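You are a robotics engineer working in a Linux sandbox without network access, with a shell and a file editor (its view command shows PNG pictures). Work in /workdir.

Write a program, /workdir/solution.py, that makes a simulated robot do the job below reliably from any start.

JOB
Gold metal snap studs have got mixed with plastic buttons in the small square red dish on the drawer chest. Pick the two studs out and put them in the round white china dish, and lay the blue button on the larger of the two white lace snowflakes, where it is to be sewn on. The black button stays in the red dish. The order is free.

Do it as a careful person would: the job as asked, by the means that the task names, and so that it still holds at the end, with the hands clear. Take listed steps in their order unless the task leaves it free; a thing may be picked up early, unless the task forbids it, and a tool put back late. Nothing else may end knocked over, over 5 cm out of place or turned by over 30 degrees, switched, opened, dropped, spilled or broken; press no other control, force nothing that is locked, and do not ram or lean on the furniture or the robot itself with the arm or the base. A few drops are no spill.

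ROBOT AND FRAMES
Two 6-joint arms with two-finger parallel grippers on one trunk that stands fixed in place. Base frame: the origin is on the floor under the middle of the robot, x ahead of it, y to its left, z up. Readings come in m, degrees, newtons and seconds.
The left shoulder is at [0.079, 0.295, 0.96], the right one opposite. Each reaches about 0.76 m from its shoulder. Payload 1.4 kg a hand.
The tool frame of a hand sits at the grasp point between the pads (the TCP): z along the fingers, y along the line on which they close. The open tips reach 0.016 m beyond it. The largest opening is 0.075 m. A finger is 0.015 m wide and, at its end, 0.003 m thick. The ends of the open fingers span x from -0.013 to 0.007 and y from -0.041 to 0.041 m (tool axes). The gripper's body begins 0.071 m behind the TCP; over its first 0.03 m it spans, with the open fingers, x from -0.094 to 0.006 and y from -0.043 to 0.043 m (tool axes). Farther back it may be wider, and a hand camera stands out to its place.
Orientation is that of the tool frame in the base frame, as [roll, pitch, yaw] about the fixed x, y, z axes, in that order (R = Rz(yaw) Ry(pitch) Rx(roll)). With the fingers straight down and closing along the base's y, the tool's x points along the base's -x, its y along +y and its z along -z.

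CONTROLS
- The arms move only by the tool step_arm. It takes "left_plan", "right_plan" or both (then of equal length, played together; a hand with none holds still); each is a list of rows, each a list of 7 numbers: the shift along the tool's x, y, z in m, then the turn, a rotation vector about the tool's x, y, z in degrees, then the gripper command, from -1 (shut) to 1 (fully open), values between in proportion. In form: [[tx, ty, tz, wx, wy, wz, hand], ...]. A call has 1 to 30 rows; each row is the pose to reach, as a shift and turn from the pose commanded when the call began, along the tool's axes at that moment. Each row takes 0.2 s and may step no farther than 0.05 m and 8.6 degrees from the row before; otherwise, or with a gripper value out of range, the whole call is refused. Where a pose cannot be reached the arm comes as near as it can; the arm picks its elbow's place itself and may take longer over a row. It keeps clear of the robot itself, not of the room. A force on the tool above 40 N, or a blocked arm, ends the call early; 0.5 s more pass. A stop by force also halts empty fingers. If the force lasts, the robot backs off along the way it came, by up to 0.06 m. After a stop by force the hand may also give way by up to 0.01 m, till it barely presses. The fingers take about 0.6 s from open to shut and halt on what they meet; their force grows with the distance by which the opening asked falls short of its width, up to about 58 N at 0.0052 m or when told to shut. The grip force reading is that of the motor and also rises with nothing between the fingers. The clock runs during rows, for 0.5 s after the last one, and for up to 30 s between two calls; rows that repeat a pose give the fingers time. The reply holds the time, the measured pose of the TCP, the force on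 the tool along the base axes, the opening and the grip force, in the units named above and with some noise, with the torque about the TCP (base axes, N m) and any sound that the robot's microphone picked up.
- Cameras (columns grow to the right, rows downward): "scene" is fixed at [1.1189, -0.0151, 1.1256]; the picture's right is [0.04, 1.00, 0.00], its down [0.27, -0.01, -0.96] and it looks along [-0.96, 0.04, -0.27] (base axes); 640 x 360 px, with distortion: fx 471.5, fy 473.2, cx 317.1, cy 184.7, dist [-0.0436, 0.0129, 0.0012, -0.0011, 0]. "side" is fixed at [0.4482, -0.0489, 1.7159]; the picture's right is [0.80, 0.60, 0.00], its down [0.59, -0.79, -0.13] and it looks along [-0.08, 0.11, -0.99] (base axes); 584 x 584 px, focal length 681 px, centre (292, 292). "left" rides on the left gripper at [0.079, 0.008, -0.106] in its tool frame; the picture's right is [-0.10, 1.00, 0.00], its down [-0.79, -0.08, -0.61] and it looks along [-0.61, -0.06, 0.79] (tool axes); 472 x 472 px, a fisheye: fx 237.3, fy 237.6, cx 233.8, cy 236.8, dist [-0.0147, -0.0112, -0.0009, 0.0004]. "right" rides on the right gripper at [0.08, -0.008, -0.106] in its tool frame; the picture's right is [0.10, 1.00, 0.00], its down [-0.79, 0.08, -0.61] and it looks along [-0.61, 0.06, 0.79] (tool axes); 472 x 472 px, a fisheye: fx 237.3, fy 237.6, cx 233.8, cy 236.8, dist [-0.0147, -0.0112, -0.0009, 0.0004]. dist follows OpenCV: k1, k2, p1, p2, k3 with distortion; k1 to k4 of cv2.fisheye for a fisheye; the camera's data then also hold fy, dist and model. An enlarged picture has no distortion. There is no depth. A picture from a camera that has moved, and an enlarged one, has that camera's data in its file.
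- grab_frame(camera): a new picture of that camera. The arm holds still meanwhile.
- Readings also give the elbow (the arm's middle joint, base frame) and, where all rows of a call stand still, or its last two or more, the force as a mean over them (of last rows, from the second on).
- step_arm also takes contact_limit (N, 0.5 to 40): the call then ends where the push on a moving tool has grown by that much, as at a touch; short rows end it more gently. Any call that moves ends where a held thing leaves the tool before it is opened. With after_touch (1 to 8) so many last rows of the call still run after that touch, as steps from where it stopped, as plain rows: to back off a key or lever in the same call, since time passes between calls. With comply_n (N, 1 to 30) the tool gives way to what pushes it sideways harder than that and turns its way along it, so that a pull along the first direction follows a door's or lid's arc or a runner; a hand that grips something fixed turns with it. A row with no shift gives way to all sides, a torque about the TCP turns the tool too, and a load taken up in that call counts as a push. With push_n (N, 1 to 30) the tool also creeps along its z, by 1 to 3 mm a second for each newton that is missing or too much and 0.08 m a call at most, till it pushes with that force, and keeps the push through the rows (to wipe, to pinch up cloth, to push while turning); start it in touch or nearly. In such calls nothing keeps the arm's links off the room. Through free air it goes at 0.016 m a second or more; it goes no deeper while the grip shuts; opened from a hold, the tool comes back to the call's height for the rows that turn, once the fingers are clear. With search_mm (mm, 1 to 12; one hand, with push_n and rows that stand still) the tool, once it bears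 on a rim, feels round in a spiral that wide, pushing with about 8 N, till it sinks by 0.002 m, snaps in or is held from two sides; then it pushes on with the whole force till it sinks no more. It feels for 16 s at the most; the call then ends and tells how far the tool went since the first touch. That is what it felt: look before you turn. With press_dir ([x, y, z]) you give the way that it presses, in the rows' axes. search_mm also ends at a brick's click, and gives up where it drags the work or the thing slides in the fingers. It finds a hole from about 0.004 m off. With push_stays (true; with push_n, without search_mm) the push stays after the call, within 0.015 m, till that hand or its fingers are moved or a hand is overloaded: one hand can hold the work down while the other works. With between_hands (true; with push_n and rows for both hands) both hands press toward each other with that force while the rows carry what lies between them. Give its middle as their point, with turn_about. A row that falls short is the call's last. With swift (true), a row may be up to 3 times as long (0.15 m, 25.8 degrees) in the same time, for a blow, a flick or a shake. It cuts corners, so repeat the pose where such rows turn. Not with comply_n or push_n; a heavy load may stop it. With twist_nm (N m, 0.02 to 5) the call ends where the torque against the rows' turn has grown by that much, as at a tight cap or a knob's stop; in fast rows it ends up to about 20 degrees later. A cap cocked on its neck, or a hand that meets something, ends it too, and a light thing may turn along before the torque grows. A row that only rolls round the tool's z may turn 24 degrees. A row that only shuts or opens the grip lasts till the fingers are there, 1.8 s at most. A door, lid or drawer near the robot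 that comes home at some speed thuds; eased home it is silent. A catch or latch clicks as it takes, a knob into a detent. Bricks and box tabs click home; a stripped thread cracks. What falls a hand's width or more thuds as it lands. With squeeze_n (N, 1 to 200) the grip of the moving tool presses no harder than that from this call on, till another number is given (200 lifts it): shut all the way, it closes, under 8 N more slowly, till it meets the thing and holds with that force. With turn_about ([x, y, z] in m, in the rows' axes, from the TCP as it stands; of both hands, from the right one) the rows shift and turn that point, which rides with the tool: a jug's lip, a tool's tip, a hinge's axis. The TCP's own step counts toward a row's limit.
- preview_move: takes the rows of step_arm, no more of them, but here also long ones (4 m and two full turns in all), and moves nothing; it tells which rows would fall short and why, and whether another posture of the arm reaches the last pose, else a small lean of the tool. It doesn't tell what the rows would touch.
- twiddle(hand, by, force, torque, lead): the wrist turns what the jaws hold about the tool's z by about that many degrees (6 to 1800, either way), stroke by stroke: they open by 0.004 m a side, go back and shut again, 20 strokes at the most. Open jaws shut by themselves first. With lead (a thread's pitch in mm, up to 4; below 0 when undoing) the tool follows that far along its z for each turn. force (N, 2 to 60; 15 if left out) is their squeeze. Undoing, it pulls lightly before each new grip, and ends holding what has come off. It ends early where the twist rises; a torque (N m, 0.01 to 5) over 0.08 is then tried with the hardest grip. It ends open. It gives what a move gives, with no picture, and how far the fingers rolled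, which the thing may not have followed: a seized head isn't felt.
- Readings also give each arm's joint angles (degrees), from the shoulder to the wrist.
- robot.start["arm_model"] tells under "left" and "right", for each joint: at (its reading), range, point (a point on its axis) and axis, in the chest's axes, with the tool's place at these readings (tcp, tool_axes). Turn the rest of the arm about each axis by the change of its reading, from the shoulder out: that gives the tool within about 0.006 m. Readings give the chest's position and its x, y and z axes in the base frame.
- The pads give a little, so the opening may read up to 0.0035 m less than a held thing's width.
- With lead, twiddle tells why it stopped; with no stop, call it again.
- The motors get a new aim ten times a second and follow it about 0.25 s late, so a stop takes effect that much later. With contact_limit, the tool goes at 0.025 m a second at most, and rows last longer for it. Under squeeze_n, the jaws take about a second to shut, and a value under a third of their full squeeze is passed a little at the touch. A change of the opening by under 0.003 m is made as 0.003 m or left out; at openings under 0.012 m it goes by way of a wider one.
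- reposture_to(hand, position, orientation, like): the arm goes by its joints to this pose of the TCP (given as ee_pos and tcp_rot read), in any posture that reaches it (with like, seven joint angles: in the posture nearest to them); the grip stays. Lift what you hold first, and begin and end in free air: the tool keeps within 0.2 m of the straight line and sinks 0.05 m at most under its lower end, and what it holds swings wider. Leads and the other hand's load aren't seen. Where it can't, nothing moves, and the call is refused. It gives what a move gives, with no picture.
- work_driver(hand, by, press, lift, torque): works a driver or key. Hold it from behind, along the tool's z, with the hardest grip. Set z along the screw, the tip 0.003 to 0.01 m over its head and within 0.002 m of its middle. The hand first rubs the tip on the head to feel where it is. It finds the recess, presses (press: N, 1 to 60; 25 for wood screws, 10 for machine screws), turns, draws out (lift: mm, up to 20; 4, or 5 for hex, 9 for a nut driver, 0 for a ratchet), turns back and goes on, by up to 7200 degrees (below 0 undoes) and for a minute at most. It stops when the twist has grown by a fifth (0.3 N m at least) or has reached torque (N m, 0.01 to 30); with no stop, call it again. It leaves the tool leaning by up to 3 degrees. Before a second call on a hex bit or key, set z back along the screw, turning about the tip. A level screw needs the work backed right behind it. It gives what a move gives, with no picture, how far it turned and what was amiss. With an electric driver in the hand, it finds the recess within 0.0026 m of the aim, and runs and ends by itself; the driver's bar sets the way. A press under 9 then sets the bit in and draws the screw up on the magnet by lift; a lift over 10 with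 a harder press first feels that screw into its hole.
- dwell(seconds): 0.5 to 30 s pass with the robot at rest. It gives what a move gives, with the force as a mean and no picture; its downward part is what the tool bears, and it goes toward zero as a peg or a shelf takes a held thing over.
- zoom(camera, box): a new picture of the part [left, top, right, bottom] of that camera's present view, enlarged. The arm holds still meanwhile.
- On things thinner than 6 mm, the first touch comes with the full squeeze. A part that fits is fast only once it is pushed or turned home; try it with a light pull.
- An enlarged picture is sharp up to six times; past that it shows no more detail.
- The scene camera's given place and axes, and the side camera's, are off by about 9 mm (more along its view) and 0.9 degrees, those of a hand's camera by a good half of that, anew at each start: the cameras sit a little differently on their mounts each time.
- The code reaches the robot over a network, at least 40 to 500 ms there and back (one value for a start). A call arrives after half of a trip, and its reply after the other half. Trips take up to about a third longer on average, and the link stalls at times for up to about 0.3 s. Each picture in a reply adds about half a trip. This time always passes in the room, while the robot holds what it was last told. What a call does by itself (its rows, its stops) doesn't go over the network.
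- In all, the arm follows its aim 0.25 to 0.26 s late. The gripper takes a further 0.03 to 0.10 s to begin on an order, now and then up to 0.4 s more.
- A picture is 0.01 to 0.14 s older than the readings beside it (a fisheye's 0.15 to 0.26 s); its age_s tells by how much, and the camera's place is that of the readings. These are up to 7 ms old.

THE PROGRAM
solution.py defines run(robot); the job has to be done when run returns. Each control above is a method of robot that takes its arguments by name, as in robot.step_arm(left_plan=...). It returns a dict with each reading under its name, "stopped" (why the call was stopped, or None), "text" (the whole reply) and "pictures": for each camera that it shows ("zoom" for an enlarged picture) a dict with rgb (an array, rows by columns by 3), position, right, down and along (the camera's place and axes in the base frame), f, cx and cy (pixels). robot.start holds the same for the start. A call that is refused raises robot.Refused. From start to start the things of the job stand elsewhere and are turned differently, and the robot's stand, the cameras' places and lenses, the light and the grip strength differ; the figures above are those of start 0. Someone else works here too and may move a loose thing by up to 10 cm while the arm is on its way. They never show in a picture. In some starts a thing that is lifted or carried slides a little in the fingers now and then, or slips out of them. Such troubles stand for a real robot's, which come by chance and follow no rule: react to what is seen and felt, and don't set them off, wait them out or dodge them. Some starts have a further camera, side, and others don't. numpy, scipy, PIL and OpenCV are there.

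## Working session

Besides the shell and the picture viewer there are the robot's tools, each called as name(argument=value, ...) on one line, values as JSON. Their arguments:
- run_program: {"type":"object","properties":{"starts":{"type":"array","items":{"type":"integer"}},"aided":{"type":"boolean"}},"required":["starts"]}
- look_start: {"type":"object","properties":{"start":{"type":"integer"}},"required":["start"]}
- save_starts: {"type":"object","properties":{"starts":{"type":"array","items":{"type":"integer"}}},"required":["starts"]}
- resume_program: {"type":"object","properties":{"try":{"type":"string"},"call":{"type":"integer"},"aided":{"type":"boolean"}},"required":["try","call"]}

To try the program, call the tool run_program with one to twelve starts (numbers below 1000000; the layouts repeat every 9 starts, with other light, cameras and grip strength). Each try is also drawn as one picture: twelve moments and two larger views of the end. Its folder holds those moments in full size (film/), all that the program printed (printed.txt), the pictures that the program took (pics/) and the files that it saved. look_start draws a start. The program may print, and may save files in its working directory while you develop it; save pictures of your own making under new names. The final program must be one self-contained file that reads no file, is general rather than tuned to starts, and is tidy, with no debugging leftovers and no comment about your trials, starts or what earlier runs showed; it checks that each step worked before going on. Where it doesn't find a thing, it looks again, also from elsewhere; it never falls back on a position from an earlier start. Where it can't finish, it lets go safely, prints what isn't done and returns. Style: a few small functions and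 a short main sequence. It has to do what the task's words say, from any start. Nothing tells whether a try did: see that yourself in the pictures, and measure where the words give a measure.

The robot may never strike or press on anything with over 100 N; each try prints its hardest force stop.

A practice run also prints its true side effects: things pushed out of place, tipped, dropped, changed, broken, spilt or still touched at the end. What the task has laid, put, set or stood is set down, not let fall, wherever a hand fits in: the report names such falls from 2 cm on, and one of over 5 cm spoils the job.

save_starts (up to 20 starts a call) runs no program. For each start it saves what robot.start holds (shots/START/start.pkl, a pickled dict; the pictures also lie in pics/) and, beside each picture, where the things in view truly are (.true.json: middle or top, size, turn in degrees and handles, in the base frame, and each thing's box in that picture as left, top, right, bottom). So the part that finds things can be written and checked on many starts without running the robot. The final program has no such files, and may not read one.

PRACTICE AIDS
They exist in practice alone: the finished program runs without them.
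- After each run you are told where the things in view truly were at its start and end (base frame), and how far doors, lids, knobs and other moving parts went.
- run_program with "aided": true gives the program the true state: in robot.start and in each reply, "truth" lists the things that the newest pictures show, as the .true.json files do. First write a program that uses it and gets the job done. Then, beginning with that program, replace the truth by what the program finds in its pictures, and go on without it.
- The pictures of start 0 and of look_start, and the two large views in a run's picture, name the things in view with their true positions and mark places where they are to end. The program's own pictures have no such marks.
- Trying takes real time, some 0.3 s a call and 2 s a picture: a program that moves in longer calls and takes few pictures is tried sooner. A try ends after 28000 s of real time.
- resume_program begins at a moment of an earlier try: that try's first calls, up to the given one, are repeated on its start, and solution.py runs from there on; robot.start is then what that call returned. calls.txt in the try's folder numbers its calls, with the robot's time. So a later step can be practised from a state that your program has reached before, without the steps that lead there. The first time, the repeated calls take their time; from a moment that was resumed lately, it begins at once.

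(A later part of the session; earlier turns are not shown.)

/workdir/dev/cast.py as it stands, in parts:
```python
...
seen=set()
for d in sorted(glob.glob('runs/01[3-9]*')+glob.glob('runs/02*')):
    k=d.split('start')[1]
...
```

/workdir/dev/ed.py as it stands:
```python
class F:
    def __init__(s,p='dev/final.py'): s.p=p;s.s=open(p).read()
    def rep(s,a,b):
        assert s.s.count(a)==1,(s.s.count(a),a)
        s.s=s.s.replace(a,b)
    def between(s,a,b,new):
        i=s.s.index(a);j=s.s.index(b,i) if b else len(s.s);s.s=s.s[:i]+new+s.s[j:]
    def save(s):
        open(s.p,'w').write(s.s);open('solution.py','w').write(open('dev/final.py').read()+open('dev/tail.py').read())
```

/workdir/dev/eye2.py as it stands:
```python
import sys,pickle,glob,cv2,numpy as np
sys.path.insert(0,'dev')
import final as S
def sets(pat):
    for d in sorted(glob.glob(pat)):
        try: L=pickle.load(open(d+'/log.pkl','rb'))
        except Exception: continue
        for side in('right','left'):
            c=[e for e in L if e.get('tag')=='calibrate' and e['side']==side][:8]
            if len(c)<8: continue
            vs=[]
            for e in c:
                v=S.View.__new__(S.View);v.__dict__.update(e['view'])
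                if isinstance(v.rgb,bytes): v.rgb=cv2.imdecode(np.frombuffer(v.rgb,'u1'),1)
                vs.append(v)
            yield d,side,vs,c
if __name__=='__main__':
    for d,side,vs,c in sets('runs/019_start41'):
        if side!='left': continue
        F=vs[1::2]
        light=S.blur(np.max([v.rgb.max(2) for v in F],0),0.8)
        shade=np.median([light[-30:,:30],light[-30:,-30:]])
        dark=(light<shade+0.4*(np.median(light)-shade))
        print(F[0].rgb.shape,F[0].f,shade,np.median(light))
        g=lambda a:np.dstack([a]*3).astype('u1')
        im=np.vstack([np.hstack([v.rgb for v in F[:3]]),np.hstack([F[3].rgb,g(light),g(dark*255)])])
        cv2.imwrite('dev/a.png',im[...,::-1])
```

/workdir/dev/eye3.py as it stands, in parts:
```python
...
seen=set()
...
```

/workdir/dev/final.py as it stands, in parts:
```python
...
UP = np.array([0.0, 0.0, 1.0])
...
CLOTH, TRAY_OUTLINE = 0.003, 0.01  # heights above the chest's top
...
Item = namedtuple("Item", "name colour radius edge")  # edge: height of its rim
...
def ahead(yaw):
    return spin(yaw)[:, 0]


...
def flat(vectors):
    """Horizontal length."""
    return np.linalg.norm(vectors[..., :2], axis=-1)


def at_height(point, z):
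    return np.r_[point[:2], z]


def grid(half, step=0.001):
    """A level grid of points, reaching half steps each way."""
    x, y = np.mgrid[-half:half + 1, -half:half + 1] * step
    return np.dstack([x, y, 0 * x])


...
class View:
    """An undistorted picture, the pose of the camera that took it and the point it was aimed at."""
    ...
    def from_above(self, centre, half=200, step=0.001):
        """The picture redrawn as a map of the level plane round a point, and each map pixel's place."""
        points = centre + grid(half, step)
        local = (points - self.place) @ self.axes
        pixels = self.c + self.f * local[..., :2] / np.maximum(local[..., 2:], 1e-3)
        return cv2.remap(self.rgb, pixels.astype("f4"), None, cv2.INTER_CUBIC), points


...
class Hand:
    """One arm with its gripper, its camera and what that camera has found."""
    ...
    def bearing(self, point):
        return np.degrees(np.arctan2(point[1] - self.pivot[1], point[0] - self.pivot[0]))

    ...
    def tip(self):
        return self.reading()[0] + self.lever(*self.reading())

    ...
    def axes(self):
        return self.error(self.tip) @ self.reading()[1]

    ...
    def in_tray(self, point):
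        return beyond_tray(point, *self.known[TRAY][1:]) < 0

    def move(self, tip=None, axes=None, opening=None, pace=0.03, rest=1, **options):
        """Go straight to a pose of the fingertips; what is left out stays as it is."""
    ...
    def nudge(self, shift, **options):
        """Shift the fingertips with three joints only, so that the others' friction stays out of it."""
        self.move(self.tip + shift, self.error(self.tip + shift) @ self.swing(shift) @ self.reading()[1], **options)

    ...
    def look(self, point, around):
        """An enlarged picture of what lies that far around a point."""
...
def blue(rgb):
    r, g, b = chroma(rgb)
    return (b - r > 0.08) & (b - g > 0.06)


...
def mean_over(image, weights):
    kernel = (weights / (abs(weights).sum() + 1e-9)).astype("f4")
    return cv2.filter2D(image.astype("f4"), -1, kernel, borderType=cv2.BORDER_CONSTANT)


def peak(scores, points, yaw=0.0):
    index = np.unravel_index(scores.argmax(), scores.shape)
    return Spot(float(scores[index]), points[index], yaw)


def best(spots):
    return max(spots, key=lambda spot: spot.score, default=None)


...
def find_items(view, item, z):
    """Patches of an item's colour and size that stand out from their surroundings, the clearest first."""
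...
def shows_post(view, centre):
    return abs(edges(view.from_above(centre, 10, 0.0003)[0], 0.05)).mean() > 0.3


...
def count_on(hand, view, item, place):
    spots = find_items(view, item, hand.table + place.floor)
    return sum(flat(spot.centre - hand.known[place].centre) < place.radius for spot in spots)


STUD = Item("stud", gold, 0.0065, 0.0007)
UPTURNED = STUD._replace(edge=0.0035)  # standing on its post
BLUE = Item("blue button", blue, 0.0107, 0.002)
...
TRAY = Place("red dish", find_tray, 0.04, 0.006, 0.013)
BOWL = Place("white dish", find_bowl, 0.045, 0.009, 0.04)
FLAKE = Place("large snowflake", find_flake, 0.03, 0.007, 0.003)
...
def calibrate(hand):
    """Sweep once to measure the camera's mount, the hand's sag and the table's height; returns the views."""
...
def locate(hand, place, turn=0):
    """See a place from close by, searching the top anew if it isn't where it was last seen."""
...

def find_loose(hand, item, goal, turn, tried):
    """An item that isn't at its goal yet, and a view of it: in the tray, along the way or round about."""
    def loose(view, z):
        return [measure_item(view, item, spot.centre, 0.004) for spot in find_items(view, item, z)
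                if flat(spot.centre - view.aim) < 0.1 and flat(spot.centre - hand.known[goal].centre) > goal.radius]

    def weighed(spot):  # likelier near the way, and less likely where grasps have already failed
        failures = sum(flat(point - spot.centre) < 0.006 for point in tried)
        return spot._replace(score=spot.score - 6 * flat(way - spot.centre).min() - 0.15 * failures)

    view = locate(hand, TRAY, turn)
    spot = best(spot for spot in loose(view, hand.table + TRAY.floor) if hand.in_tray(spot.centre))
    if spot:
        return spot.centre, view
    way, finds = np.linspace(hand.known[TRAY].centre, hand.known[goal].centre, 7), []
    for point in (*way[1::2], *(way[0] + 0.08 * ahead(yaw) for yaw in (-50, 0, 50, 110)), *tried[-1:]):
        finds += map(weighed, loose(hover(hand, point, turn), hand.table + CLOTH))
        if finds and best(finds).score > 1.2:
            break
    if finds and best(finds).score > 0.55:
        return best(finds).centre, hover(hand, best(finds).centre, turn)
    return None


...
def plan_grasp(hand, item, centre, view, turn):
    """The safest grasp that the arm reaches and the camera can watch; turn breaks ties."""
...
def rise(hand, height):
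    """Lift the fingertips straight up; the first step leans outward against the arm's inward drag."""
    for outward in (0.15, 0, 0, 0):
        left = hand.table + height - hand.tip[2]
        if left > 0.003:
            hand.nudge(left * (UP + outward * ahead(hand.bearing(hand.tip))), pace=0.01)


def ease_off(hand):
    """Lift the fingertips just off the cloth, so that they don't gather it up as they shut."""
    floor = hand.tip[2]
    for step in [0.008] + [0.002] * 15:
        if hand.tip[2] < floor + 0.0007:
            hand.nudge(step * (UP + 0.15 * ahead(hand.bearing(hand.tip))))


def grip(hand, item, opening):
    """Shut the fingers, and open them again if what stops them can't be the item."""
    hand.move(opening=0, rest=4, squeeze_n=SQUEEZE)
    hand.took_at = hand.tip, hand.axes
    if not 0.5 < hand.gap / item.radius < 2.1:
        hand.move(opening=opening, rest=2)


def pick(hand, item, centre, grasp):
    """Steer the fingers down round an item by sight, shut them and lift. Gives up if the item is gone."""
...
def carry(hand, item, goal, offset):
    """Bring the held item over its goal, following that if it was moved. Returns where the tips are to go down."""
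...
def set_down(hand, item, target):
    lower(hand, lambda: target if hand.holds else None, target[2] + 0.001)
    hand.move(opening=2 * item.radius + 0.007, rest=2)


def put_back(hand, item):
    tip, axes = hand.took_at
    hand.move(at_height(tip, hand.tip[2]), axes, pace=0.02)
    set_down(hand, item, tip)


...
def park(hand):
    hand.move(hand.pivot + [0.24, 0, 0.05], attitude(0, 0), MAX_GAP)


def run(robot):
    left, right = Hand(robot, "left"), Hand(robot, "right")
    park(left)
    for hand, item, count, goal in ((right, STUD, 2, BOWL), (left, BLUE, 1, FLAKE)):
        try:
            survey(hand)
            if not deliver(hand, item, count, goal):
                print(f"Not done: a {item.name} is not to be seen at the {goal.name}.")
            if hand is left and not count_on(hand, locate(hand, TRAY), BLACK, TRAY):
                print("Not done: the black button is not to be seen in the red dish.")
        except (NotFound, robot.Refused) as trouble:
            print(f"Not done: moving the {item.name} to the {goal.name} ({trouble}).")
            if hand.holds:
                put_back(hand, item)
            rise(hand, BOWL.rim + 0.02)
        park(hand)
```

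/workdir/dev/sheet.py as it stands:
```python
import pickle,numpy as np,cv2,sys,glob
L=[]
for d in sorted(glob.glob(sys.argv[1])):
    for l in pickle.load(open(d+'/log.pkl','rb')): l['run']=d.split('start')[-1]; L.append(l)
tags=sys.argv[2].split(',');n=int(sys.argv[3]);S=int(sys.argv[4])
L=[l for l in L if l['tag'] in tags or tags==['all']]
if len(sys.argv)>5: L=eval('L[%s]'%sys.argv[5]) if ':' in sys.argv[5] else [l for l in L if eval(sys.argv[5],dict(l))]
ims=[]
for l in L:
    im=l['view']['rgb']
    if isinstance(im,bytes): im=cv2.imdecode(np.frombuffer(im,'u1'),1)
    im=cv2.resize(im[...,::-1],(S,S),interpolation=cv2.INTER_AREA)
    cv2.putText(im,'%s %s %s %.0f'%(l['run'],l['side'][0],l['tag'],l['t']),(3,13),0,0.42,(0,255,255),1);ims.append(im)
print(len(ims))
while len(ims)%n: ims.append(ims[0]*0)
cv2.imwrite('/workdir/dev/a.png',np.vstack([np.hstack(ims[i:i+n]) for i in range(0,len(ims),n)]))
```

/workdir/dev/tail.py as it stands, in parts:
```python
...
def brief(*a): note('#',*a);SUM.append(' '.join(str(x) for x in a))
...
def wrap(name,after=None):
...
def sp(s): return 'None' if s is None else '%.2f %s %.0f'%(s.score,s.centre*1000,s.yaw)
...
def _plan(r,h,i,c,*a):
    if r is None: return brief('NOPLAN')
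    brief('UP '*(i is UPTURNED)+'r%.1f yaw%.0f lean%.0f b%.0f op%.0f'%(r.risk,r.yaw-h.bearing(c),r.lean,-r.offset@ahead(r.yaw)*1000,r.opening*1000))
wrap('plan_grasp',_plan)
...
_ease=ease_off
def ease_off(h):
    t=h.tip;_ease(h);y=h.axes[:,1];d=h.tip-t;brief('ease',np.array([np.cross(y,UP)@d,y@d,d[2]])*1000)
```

View /workdir/dev/a.png

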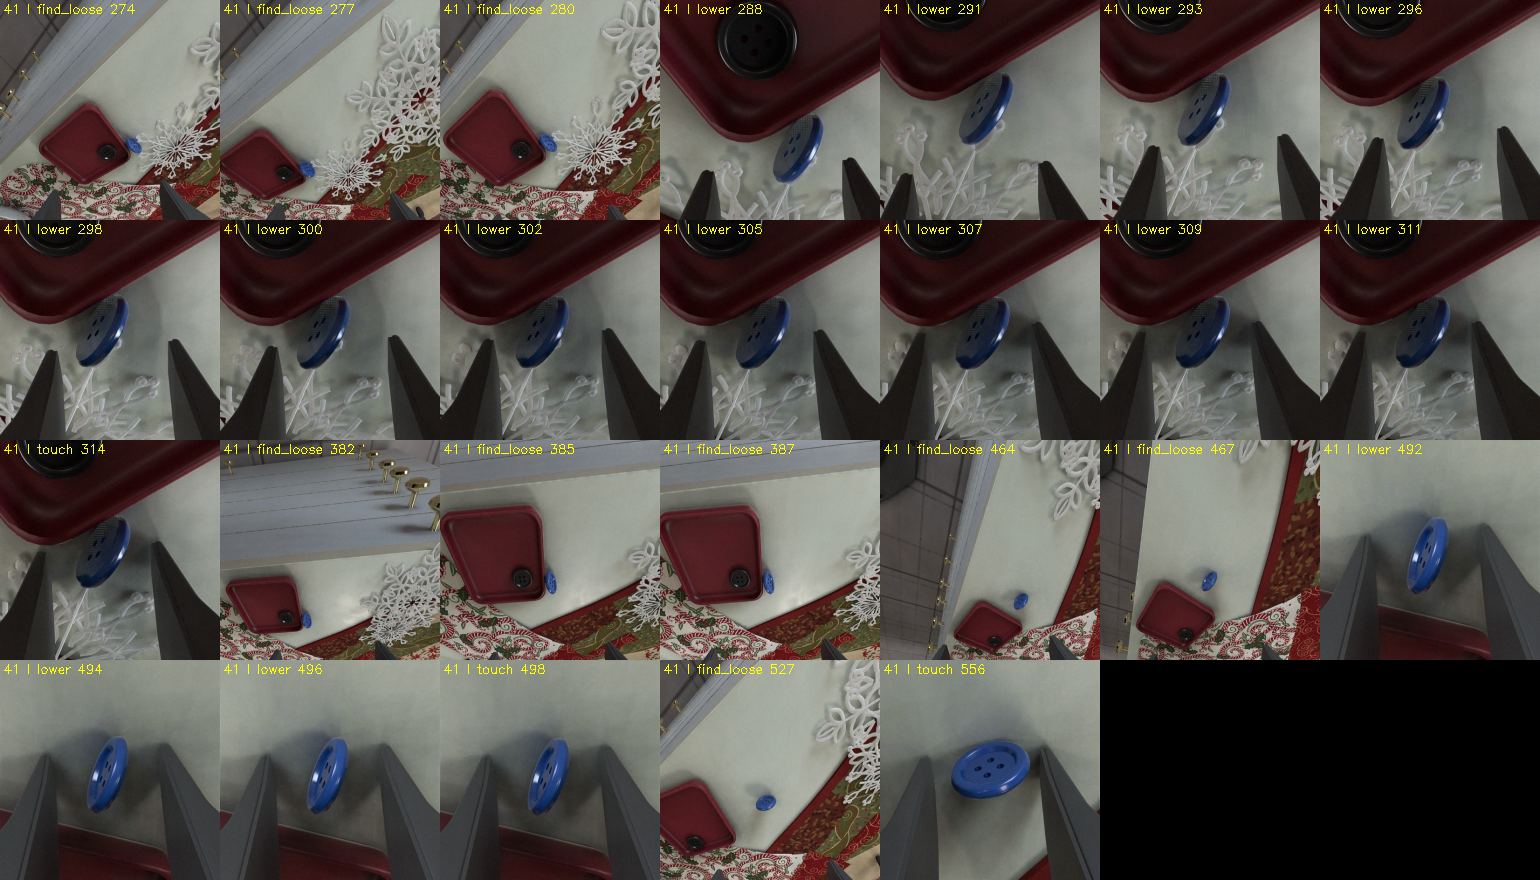

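```bash
cd /workdir && grep -nE "" runs/020_start41/calls.txt | sed -n '1,3p' | cut -c1-150; python - <<'E'
import re
for l in open('/workdir/runs/020_start41/calls.txt'):
    m=re.findall(r'[\d.]+',l)
    if len(m)>1:
        t=[float(x) for x in re.findall(r'(\d+\.\d+) s',l)]
        if t and any(a<t[0]<b for a,b in((258,268),(368,376),(450,458),(510,519))): print(l.strip()[:90])
E
cat dev/stress.py | head -60
```

```text
1:1 2.3 s step_arm
2:2 5.3 s step_arm
3:3 5.8 s zoom
166 259.3 s step_arm
167 259.8 s zoom
168 262.5 s step_arm
169 264.0 s step_arm
170 266.6 s step_arm
171 267.2 s zoom
237 369.9 s step_arm
238 370.4 s zoom
239 373.4 s step_arm
240 373.9 s zoom
290 450.6 s zoom
291 453.0 s step_arm
292 453.5 s zoom
293 456.5 s step_arm
294 457.2 s zoom
333 511.1 s step_arm
334 513.1 s step_arm
335 516.6 s step_arm
336 517.1 s zoom

# ---- stress harness: own drops and wrong memories
_carry,_fetch,STATE=carry,fetch,{}
def _rng(hand): return STATE.setdefault('rng',np.random.default_rng(int(abs(sum(hand.robot.start['left_wrist_force'])*10)+hand.lens['f']*100)))
def carry(hand,item,goal,offset):
    rng=_rng(hand);n=STATE[hand.side]=STATE.get(hand.side,0)+hand.holds
    if hand.holds and n in ((1,3) if item is STUD else (1,)):
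        u=rng.uniform(0,0.62 if item is STUD else 0.8);rise(hand,max(goal.rim*(u>0.45),TRAY.rim)+0.013)
        hand.move(hand.tip+u*at_height(hand.known[goal].centre-hand.tip,0),pace=0.02)
        hand.move(opening=0.03,rest=2);SUM.pop();hand.move(opening=0,rest=3);brief('DROP %.2f'%u)
        return None
    if n==2 and hand.holds and rng.uniform()<0.3:
        k=hand.known[goal];hand.known[goal]=k._replace(centre=k.centre+rng.uniform(0.05,0.1)*ahead(rng.uniform(0,360)));brief('SHIFT',(hand.known[goal].centre-k.centre)*1000)
    return _carry(hand,item,goal,offset)
```

```bash
cd /workdir && cp dev/final.py dev/final_v13.py && cat > dev/held.py <<'E'
import sys,re
sys.path.insert(0,'dev')
from eye2 import *
def V(e,g=1):
    v=S.View.__new__(S.View);v.__dict__.update(e['view']);v.rgb=np.clip(cv2.imdecode(np.frombuffer(v.rgb,'u1'),1)*g,0,255).astype('u1');return v
def held(v,tip,axes,item):
    image,points=v.from_above(tip,32,0.0004)
    between=(S.flat(points-tip)<0.008)&(abs((points-tip)@axes[:,1])<0.0015)
    return item.colour(image)[between].mean()
def oval(v,item,centre):
    image,points=v.from_above(centre,36,0.0005)
    spread=((points-centre)@[1,1j,0])[item.colour(image)>0]
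    spread-=spread.mean()
    return (spread**2).sum()/(abs(spread)**2).sum()
R=[];O=[]
for d in sorted(glob.glob('runs/01[3-9]*')+glob.glob('runs/02*')):
    L=pickle.load(open(d+'/log.pkl','rb'))
    for i,e in enumerate(L):
        if e['tag']=='carry' and L[i-1]['tag']!='carry':
            v=V(e);s=held(v,*e['pose'],S.STUD if e['side']=='right' else S.BLUE)
            im=v.from_above(e['pose'][0],50,0.0004)[0].copy()
            if im[50,50].sum()==0: continue
            cv2.putText(im,'%s %.2f'%(d[6:].replace('_start','/'),s),(1,10),0,0.35,(255,255,0),1);cv2.putText(im,'g%.0f'%(e['gap']*1000),(1,97),0,0.35,(255,255,0),1)
            R.append((s,e['side'],im))
        if e['side']=='left' and e['tag'] in('locate','find_loose') and i+1<len(L) and L[i+1]['tag']=='lower':
            v=V(e);sp=S.best(S.find_items(v,S.BLUE,e['table']+.005))
            if sp is None: continue
            o=oval(v,S.BLUE,sp.centre);im=v.from_above(sp.centre,50,0.0004)[0].copy()
            cv2.putText(im,'%s %.2f'%(d[6:].replace('_start','/'),abs(o)),(1,10),0,0.35,(255,255,0),1);O.append((abs(o),im))
R.sort(key=lambda r:r[0]);O.sort(key=lambda r:-r[0])
print(len(R),np.percentile([r[0] for r in R],[5,10,25,50]),len(O))
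a=[r[2] for r in R if r[1]=='right'][:30]+[r[2] for r in R if r[1]=='left'][:15]+[o[1] for o in O[:15]]
cv2.imwrite('dev/a.png',np.vstack([np.hstack(a[i:i+15]) for i in range(0,60,15)])[...,::-1])
E
python dev/held.py
```

```text
Traceback (most recent call last):
  File "/workdir/dev/held.py", line 20, in <module>
    v=V(e);s=held(v,*e['pose'],S.STUD if e['side']=='right' else S.BLUE)
             ~~~~^^^^^^^^^^^^^^^^^^^^^^^^^^^^^^^^^^^^^^^^^^^^^^^^^^^^^^^
  File "/workdir/dev/held.py", line 9, in held
    return item.colour(image)[between].mean()
           ~~~~~~~~~~~^^^^^^^
  File "/workdir/dev/final.py", line 235, in gold
    shine = (blur(rgb[..., 0], 1) - blur(rgb[..., 2], 1)) / np.percentile(rgb[rgb > 0], 90)
                                                            ~~~~~~~~~~~~~^^^^^^^^^^^^^^^^^^
IndexError: index 0 is out of bounds for axis 0 with size 0
```

View /workdir/dev/a.png

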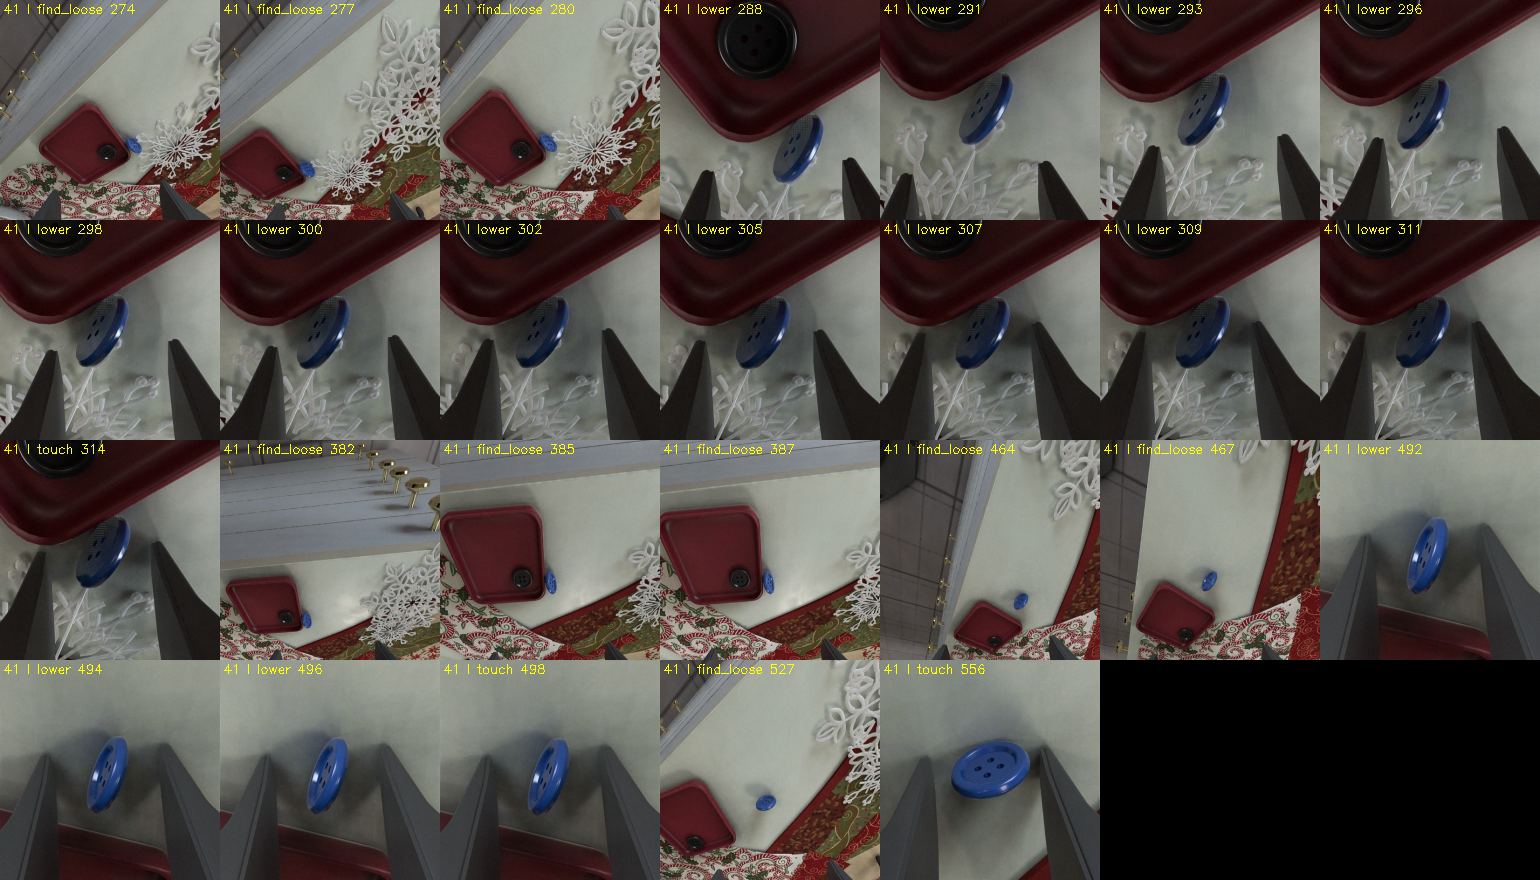

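```bash
cd /workdir && python - <<'E'
import sys;sys.path.insert(0,'/workdir/dev')
from ed import F
f=F()
f.rep('''def red(rgb):''','''def bright(image):
    """The level of a picture's bright parts; what lay outside the camera's view is left out."""
    return np.percentile(np.append(image[image > 0], 1), 90)


def red(rgb):''')
f.rep("np.percentile(rgb[rgb > 0], 90)","bright(rgb)")
f.rep("np.percentile(light[light > 0], 90)","bright(light)")
f.rep("np.percentile(rgb.min(2), 90)]","bright(rgb.min(2))]")
f.save()
E
python dev/held.py
```

```text
145 [0.0159661  0.24558845 0.39111447 0.47608684] 88
```

View /workdir/dev/a.png

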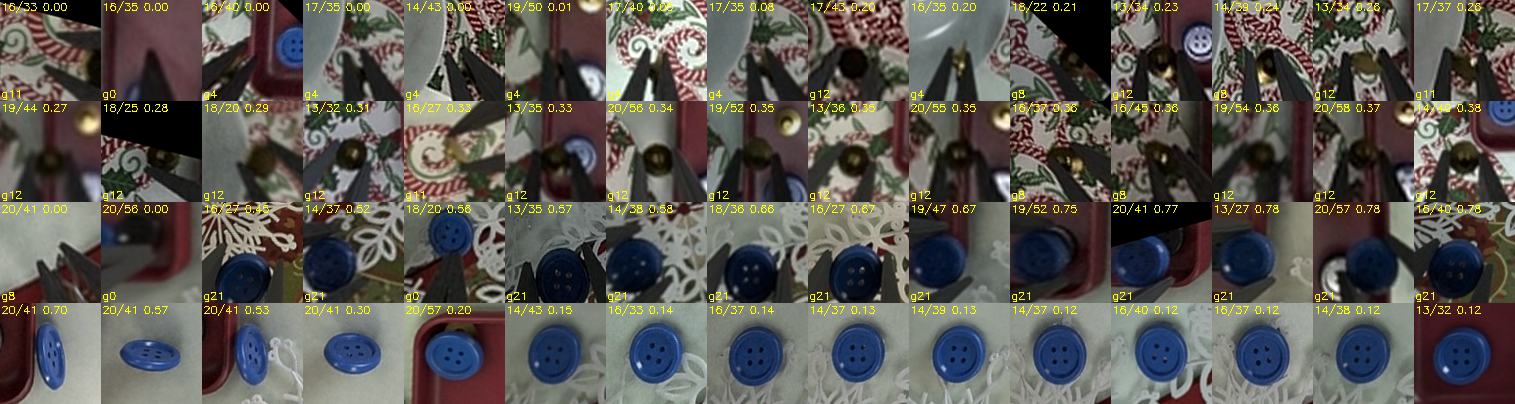

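```bash
cd /workdir && python - <<'E'
import sys;sys.path.insert(0,'/workdir/dev')
from ed import F
f=F()
f.rep('''"name colour radius edge")''','''"name colour radius least_gap edge")''')
f.rep("return self.opening == 0 and self.gap > 0.002","return self.opening == 0 and self.gap > 0.0012")
f.between('def clear_patch(hand, view):','def count_on(','''def stretch(view, item, centre):
    """How oval an item looks, as a complex number whose angle is twice that of the long axis."""
    image, points = view.from_above(centre, 36, 0.0005)
    weights, spread = item.colour(image) + 1e-9, points @ [1, 1j, 0]
    spread -= np.average(spread, weights=weights)
    return (weights * spread ** 2).sum() / (weights * abs(spread) ** 2).sum()


def clear_patch(hand, view, place):
    """The offset from a place's middle to where an item is best put: in a dish, a bare part of its floor."""
    if place is FLAKE:
        return np.zeros(3)
    colour, room, within = (white, 0.012, 0.016) if place is BOWL else (red, 0.018, 0.024)
    image = view.from_above(at_height(hand.known[place].centre, hand.table + place.floor), 45)[0]
    bare = mean_over(colour(image), flat(grid(18)) < room)
    return peak((bare - 5 * flat(grid(45))) * (flat(grid(45)) < within), grid(45)).centre


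''')
f.rep('Item("stud", gold, 0.0065, 0.0007)','Item("stud", gold, 0.0065, 0.003, 0.0007)')
f.rep('''BLUE = Item("blue button", blue, 0.0107, 0.002)
BLACK = Item("black button", colourless, 0.0107, 0.002)''','''BLUE = Item("blue button", blue, 0.0107, 0.0015, 0.002)
STANDING = BLUE._replace(edge=0.009)  # on its rim
BLACK = BLUE._replace(name="black button", colour=colourless)''')
f.rep('''    options = []
    for aside in range(-110''','''    long_axis, options = np.angle(stretch(view, item, centre)) / 2, []
    for aside in range(-110''')
f.rep('''            options.append(grasp._replace(risk=grasp.risk + hidden + 0.0005 * abs(aside - turn) + 0.003 * lean))
''','''            askew = 4 * np.sin(np.radians(yaw) - long_axis) ** 2 * (item is STANDING)  # it is taken by its faces
            awkward = 0.0005 * abs(aside - turn) + 0.003 * lean
            options.append(grasp._replace(risk=grasp.risk + hidden + askew + awkward))
''')
f.between('def ease_off(hand):','def grip(','''def ease_off(hand, item):
    """Lift the fingertips as far off the cloth as the item allows, so that they don't gather it up as they shut."""
    height = hand.tip[2] + max(0.0007, item.edge - 0.004)
    for step in [0.008] + [0.002] * 15:
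        if hand.tip[2] < height:
            hand.nudge(step * (UP + 0.15 * ahead(hand.bearing(hand.tip))))


''')
f.rep("ease_off(hand)\n","ease_off(hand, item)\n")
f.rep("if not 0.5 < hand.gap / item.radius < 2.1:","if not item.least_gap < hand.gap < 2.1 * item.radius:")
f.between('def fetch(hand, item, centre, view, turn):','def carry(','''def holds_blue(hand):
    """Whether it is the blue button that shows between the fingers, lifted clear of one left behind."""
    rise(hand, TRAY.rim + 0.015 + 2 * BLUE.radius - hand.gap)
    image, points = hand.look(hand.tip, 0.03).from_above(hand.tip, 32, 0.0004)
    bite, aside, _ = np.moveaxis((hand.tip - points) @ hand.axes, 2, 0)
    return blue(image)[(abs(bite - 0.003) < 0.004) & (abs(aside) < 0.0015)].mean() > 0.2


def fetch(hand, item, centre, view, turn):
    """Plan and make the grasp of an item seen in a view."""
    if item is STUD and not shows_post(view, centre):
        item = UPTURNED
    elif item is BLUE and abs(stretch(view, item, centre)) > 0.4:
        item = STANDING
    elif not hand.in_tray(centre):
        item = item._replace(edge=0.002)  # the fingers sink into cloth, the item doesn't
    sight = view.place - centre
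    centre = centre + sight * item.edge / sight[2]
    grasp = plan_grasp(hand, item, centre, view, turn)
    if grasp:
        pick(hand, item, centre, grasp)
    if hand.holds and item.colour is blue and not holds_blue(hand):
        put_back(hand, item)


''')
f.between('def survey(hand):','def park(','''def tip_over(hand, item):
    """Lay down a button that stands on its rim between the open fingers: one of them pushes it round its foot."""
    foot = at_height(hand.tip + hand.gap / 2 * hand.axes[:, 1], hand.table + FLAKE.floor)
    rise(hand, FLAKE.floor + 1.4 * item.radius)
    for angle in np.radians([0, 25, 50, 75]):
        hand.move(foot + 1.4 * item.radius * (np.sin(angle) * hand.axes[:, 1] + np.cos(angle) * UP), pace=0.005)


def bring(hand, item, goal, offset):
    """Set what the hand holds down at its goal, or back where it was if the goal isn't seen."""
    target, on_rim = carry(hand, item, goal, offset), item is BLUE and hand.gap < 0.006
    if target is not None:
        set_down(hand, item, target)
        if on_rim:
            tip_over(hand, item)
    elif hand.holds:
        put_back(hand, item)
    rise(hand, BOWL.rim + 0.02)


# ---------------------------------------------------------------- the job

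def survey(hand):
    """Calibrate a hand and note where it sees the three places."""
    views = calibrate(hand)
    hand.known = {place: best(place.find(view, hand.table) for view in views) for place in (TRAY, BOWL, FLAKE)}
    locate(hand, TRAY)
    hand.table = hand.known[TRAY].centre[2] - TRAY_OUTLINE


def shift_black(hand):
    """Move the black button to a bare part of the tray, in case it covers something."""
    view = locate(hand, TRAY)
    spot = best(spot for spot in find_items(view, BLACK, hand.table + TRAY.floor) if hand.in_tray(spot.centre))
    if spot:
        offset = clear_patch(hand, view, TRAY)
        fetch(hand, BLACK, spot.centre, view, 0)
        bring(hand, BLACK, TRAY, offset)


def deliver(hand, item, count, goal):
    """Move items to their goal till that many are seen lying there."""
    tried = []
    for turn in (0,) * count + (0, 30, -30):
        view = locate(hand, goal, turn)
        if count_on(hand, view, item, goal) >= count:
            return True
        offset = clear_patch(hand, view, goal)
        found = find_loose(hand, item, goal, turn, tried)
        if found:
            tried.append(found[0])
            fetch(hand, item, *found, turn)
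            bring(hand, item, goal, offset)
    return count_on(hand, locate(hand, goal), item, goal) >= count


''')
s=f.s if hasattr(f,'s') else None
print(f.__dict__.keys())
f.save()
E
cat dev/ed.py
```

```text
dict_keys(['p', 's'])
class F:
    def __init__(s,p='dev/final.py'): s.p=p;s.s=open(p).read()
    def rep(s,a,b):
        assert s.s.count(a)==1,(s.s.count(a),a)
        s.s=s.s.replace(a,b)
    def between(s,a,b,new):
        i=s.s.index(a);j=s.s.index(b,i) if b else len(s.s);s.s=s.s[:i]+new+s.s[j:]
    def save(s):
        open(s.p,'w').write(s.s);open('solution.py','w').write(open('dev/final.py').read()+open('dev/tail.py').read())
```

```bash
cd /workdir && python - <<'E'
import sys;sys.path.insert(0,'/workdir/dev')
from ed import F
t=F('dev/tail.py')
t.rep("def ease_off(h):\n    t=h.tip;_ease(h);","def ease_off(h,i):\n    t=h.tip;_ease(h,i);")
t.rep("brief('UP '*(i is UPTURNED)+","brief('UP '*(i is UPTURNED)+'RIM '*(i is STANDING)+")
t.s+="wrap('holds_blue',lambda r,h:brief('blue',r));wrap('tip_over',lambda r,h,*a:brief('tipped',h.tip*1000));wrap('shift_black',lambda r,h:brief('SHIFTED BLACK'))\n"
t.save()
f=F()
f.rep("[0, 25, 50, 75]","[0, 25, 50, 75, 100]")
f.between('def run(robot):',None,'''def take_turn(hand, item, count, goal, uncover):
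    """One hand works at its part of the job and gets clear again. Returns whether that part is done."""
    done = False
    try:
        if not hand.known:
            survey(hand)
        if uncover:
            shift_black(hand)
        done = deliver(hand, item, count, goal)
        if done and item is BLUE and not count_on(hand, locate(hand, TRAY), BLACK, TRAY):
            print("Not done: the black button is not to be seen in the red dish.")
    except (NotFound, hand.robot.Refused) as trouble:
        print(f"Trouble while moving the {item.name}: {trouble}.")
        if hand.holds:
            put_back(hand, item)
        rise(hand, BOWL.rim + 0.02)
    park(hand)
    return done


def run(robot):
    left, right = Hand(robot, "left"), Hand(robot, "right")
    park(left)
    parts = [(right, STUD, 2, BOWL), (left, BLUE, 1, FLAKE)]
    for uncover in (False, False, True):  # one thing may cover another, so an unfinished part comes round again
        parts = [part for part in parts if not take_turn(*part, uncover)]
    for _, item, _, goal in parts:
        print(f"Not done: a {item.name} is not to be seen at the {goal.name}.")
''')
f.save()
E
cat > dev/res.py <<'E'

# ---- resume harness: left hand only
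def _run(robot):
    brief('keys',[k for k in robot.start if k in('arm_model','chest position')],list(robot.start.get('pictures',{})))
    robot.start['pictures']=dict(robot.start.get('pictures',{}))
    for s in('left','right'):
        if s not in robot.start['pictures']: robot.start['pictures'][s]=robot.grab_frame(camera=s)['pictures'][s]
    left=Hand(robot,'left');rise(left,0.08);park(left)
    robot.start.update({k:v for k,v in left.reply.items() if k!='pictures'});robot.start['pictures']['left']=robot.grab_frame(camera='left')['pictures']['left']
    brief(take_turn(Hand(robot,'left'),BLUE,1,FLAKE,False))
E
cat dev/final.py dev/tail.py dev/res.py > solution.py
```

```text
(no output)
```

resume_program(try="020_start41", call=169, aided=true)

```text
start 41: the program ran to its end; ended at 434 s after 105 calls; force stops 1, the hardest at 40 N; side effects: snap stud was let fall 4 cm into its place; picture: runs/021_start41/film.png
truly, at the start (base frame, m): snap stud middle [0.432, 0.028, 0.767], turned -90.0 degrees; bead dish middle [0.462, -0.196, 0.78], turned 99.0 degrees; snap stud middle [0.432, -0.008, 0.767], turned -90.0 degrees; button middle [0.468, -0.008, 0.767], turned -90.0 degrees; large lace snowflake middle [0.47, 0.191, 0.763], turned -78.0 degrees; stud dish middle [0.45, 0.01, 0.767], turned -90.0 degrees; button middle [0.468, 0.028, 0.766], turned -90.0 degrees; small lace snowflake middle [0.516, 0.095, 0.763], turned -85.0 degrees; christmas stocking middle [0.55, -0.061, 0.762], its own corners [[0.562, 0.169, 0.763], [0.432, -0.215, 0.766], [0.731, -0.004, 0.763], [0.643, 0.124, 0.764]], 100% lying open; top chest drawer middle [0.568, 0.03, 0.684], slid to 0.0 (shut 0.0, open 0.344); lace bowl middle [0.68,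 -0.191, 0.778], turned -78.0 degrees; quilted placemat middle [0.68, 0.127, 0.761], its own corners [[0.472, 0.275, 0.762], [0.614, -0.104, 0.762], [0.899, -0.018, 0.762], [0.744, 0.36, 0.762]], 100% lying open; tumbler ruler middle [0.733, 0.151, 0.859], turned -62.0 degrees
truly, at the end (base frame, m): snap stud middle [0.445, -0.206, 0.771], turned -114.0 degrees; bead dish middle [0.463, -0.195, 0.78], turned 99.0 degrees; snap stud middle [0.462, -0.196, 0.771], turned -126.0 degrees; button middle [0.467, 0.197, 0.767], turned -29.0 degrees; large lace snowflake middle [0.47, 0.196, 0.763], turned -78.0 degrees; small lace snowflake middle [0.516, 0.096, 0.763], turned -85.0 degrees; lace house middle [0.574, -0.493, 0.813], turned -57.0 degrees; button middle [0.468, 0.028, 0.766], turned -92.0 degrees; stud dish middle [0.45, 0.011, 0.767], turned -94.0 degrees; table runner middle [0.493, -0.555, 0.746], its own corners [[0.04, -0.378, 0.746], [0.04, -0.74, 0.746], [0.946, -0.74, 0.746], [0.946, -0.362, 0.746]], 100% lying open; christmas stocking middle [0.55, -0.061, 0.762], its own corners [[0.562, 0.169, 0.763], [0.432, -0.216, 0.765], [0.731, -0.004, 0.763], [0.643, 0.124, 0.764]], 100% lying open; lace card middle [0.698, -0.464, 0.819], turned -90.0 degrees; lace bowl middle [0.68, -0.191, 0.778], turned -78.0 degrees
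truly, parts that move: top chest drawer slides from 0 (shut) to 344 (open) mm: 0 at the start, 0 to 0 on the way, 0 at the end; second chest drawer slides from 0 (shut) to 344 (open) mm: 0 at the start, 0 to 0 on the way, 0 at the end; third chest drawer slides from 0 (shut) to 344 (open) mm: 0 at the start, 0 to 0 on the way, 0 at the end
```

```bash
cd /workdir && cat runs/021_start41/brief.txt | sed -E 's/rel z/down/g' | cut -c1-400; grep -E "tip_over|set_down" runs/021_start41/notes.txt | sed -E 's/ +/ /g' | cut -c1-140; python dev/sheet.py 'runs/021_start41' touch,holds_blue,carry,count 7 220 't>300'
```

```text
keys ['chest position', 'arm_model'] [] | 
  left table 759 sag [ 2.2 -3.  -1.5] eye [  63.7    1.8 -105. ] | n=0 | 
    t313 loose [492.1  59.  765.4] | RIM r2.2 yaw80 lean2 b1 op31 | z771.9 | ease [-1.2 -1.2  6.9] | shut g2.8 | rel None g2.8 | blue True | carry [477.6 197.4 769.4] g2.8 | down765.8 F2.7 | tipped [488.4 224.1 768.3] | n=1 | n=1 | True
l 405.1 set_down want [0. 0. 0.] moved [ 2.3 -0.9 -13. ] at [480. 195.7 765.8] F [-0.4, 0.3, 2.7] gap 0.0288 ['stops so far: 1, the hardest 
l 410.3 tip_over want [ 5.2 14. -0.3] moved [ 3.9 13. 1.2] at [482.1 208.6 785.9] F [-0.2, -0.5, -2.3] gap 0.0288 ['stops so far: 1, the har
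l 411.9 tip_over want [ 2.9 7.2 -2.9] moved [3.8 7.2 1. ] at [485.9 215.8 787. ] F [-2.9, -0.1, -0.6] gap 0.0288 ['stops so far: 1, the hard
l 413.5 tip_over want [ 0.3 5. -7.8] moved [ 5.1 4.2 -0.4] at [491. 220. 786.6] F [-1.8, 0.2, 0.3] gap 0.0288 ['stops so far: 1, the hardest
l 415.4 tip_over want [ -4.1 3.7 -13.2] moved [ -3.8 2.9 -12.7] at [487.1 222.9 773.9] F [-0.3, -0.5, 1.3] gap 0.0288 ['stops so far: 1, the
l 417.1 tip_over want [-0.2 1.1 -6.9] moved [ 1.3 1.2 -5.6] at [488.4 224.1 768.3] F [0.2, -0.1, 1.7] gap 0.0288 ['stops so far: 1, the hard
8
```

View /workdir/dev/a.png

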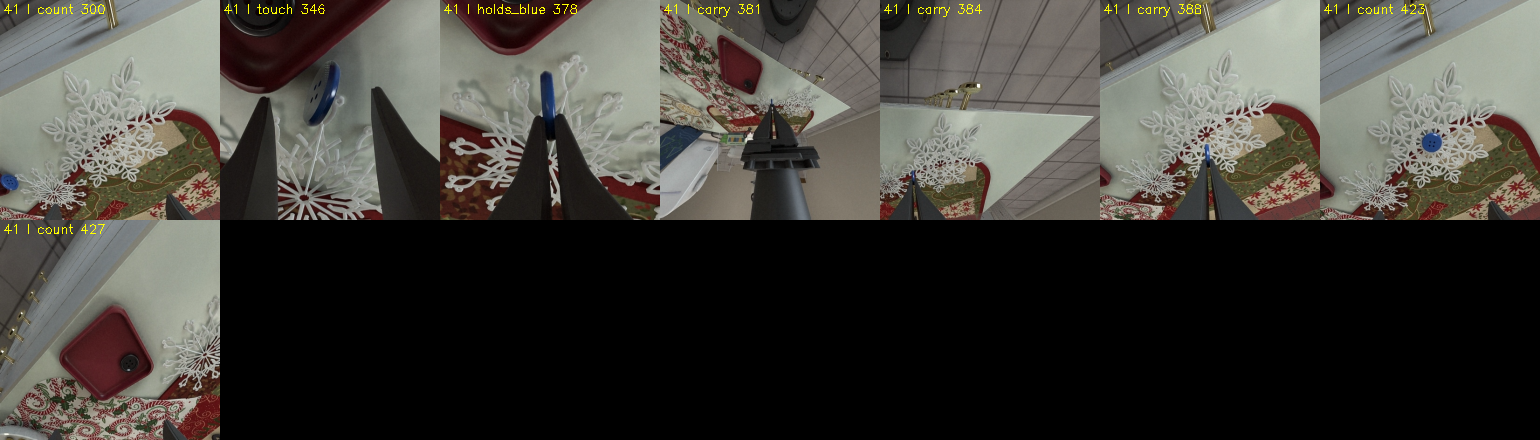

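```bash
cd /workdir && python - <<'E'
import sys;sys.path.insert(0,'/workdir/dev')
from ed import F
f=F()
f.between('    foot = at_height(hand.tip + hand.gap','def bring(','''    across, arm = hand.axes[:, 1], 1.2 * item.radius
    foot = at_height(hand.tip + hand.gap / 2 * across, min(hand.tip[2], hand.table + FLAKE.floor))
    rise(hand, foot[2] - hand.table + arm)
    for angle in np.radians([0, 35, 70, 105]):
        hand.move(foot + arm * (np.sin(angle) * across + np.cos(angle) * UP), pace=0.005)


''')
f.save()
E
cat > dev/cover.py <<'E'

# ---- harness: lay the black button on something first
_take,STATE=take_turn,{}
def take_turn(hand,item,count,goal,uncover):
    if not STATE:
        STATE['x']=1;survey(hand);view=locate(hand,TRAY);z=hand.table+TRAY.floor
        pos=lambda k:best(s for s in find_items(view,k,z) if hand.in_tray(s.centre)).centre
        kind=BLUE if hand.known[TRAY].centre[1]<-0.01 else STUD
        off=at_height(pos(kind)-hand.known[TRAY].centre,0)
        fetch(hand,BLACK,pos(BLACK),view,0);bring(hand,BLACK,TRAY,0.8*off);brief('COVERED',kind.name)
    return _take(hand,item,count,goal,uncover)
E
cat dev/final.py dev/tail.py dev/cover.py > solution.py
```

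```text
(no output)
```

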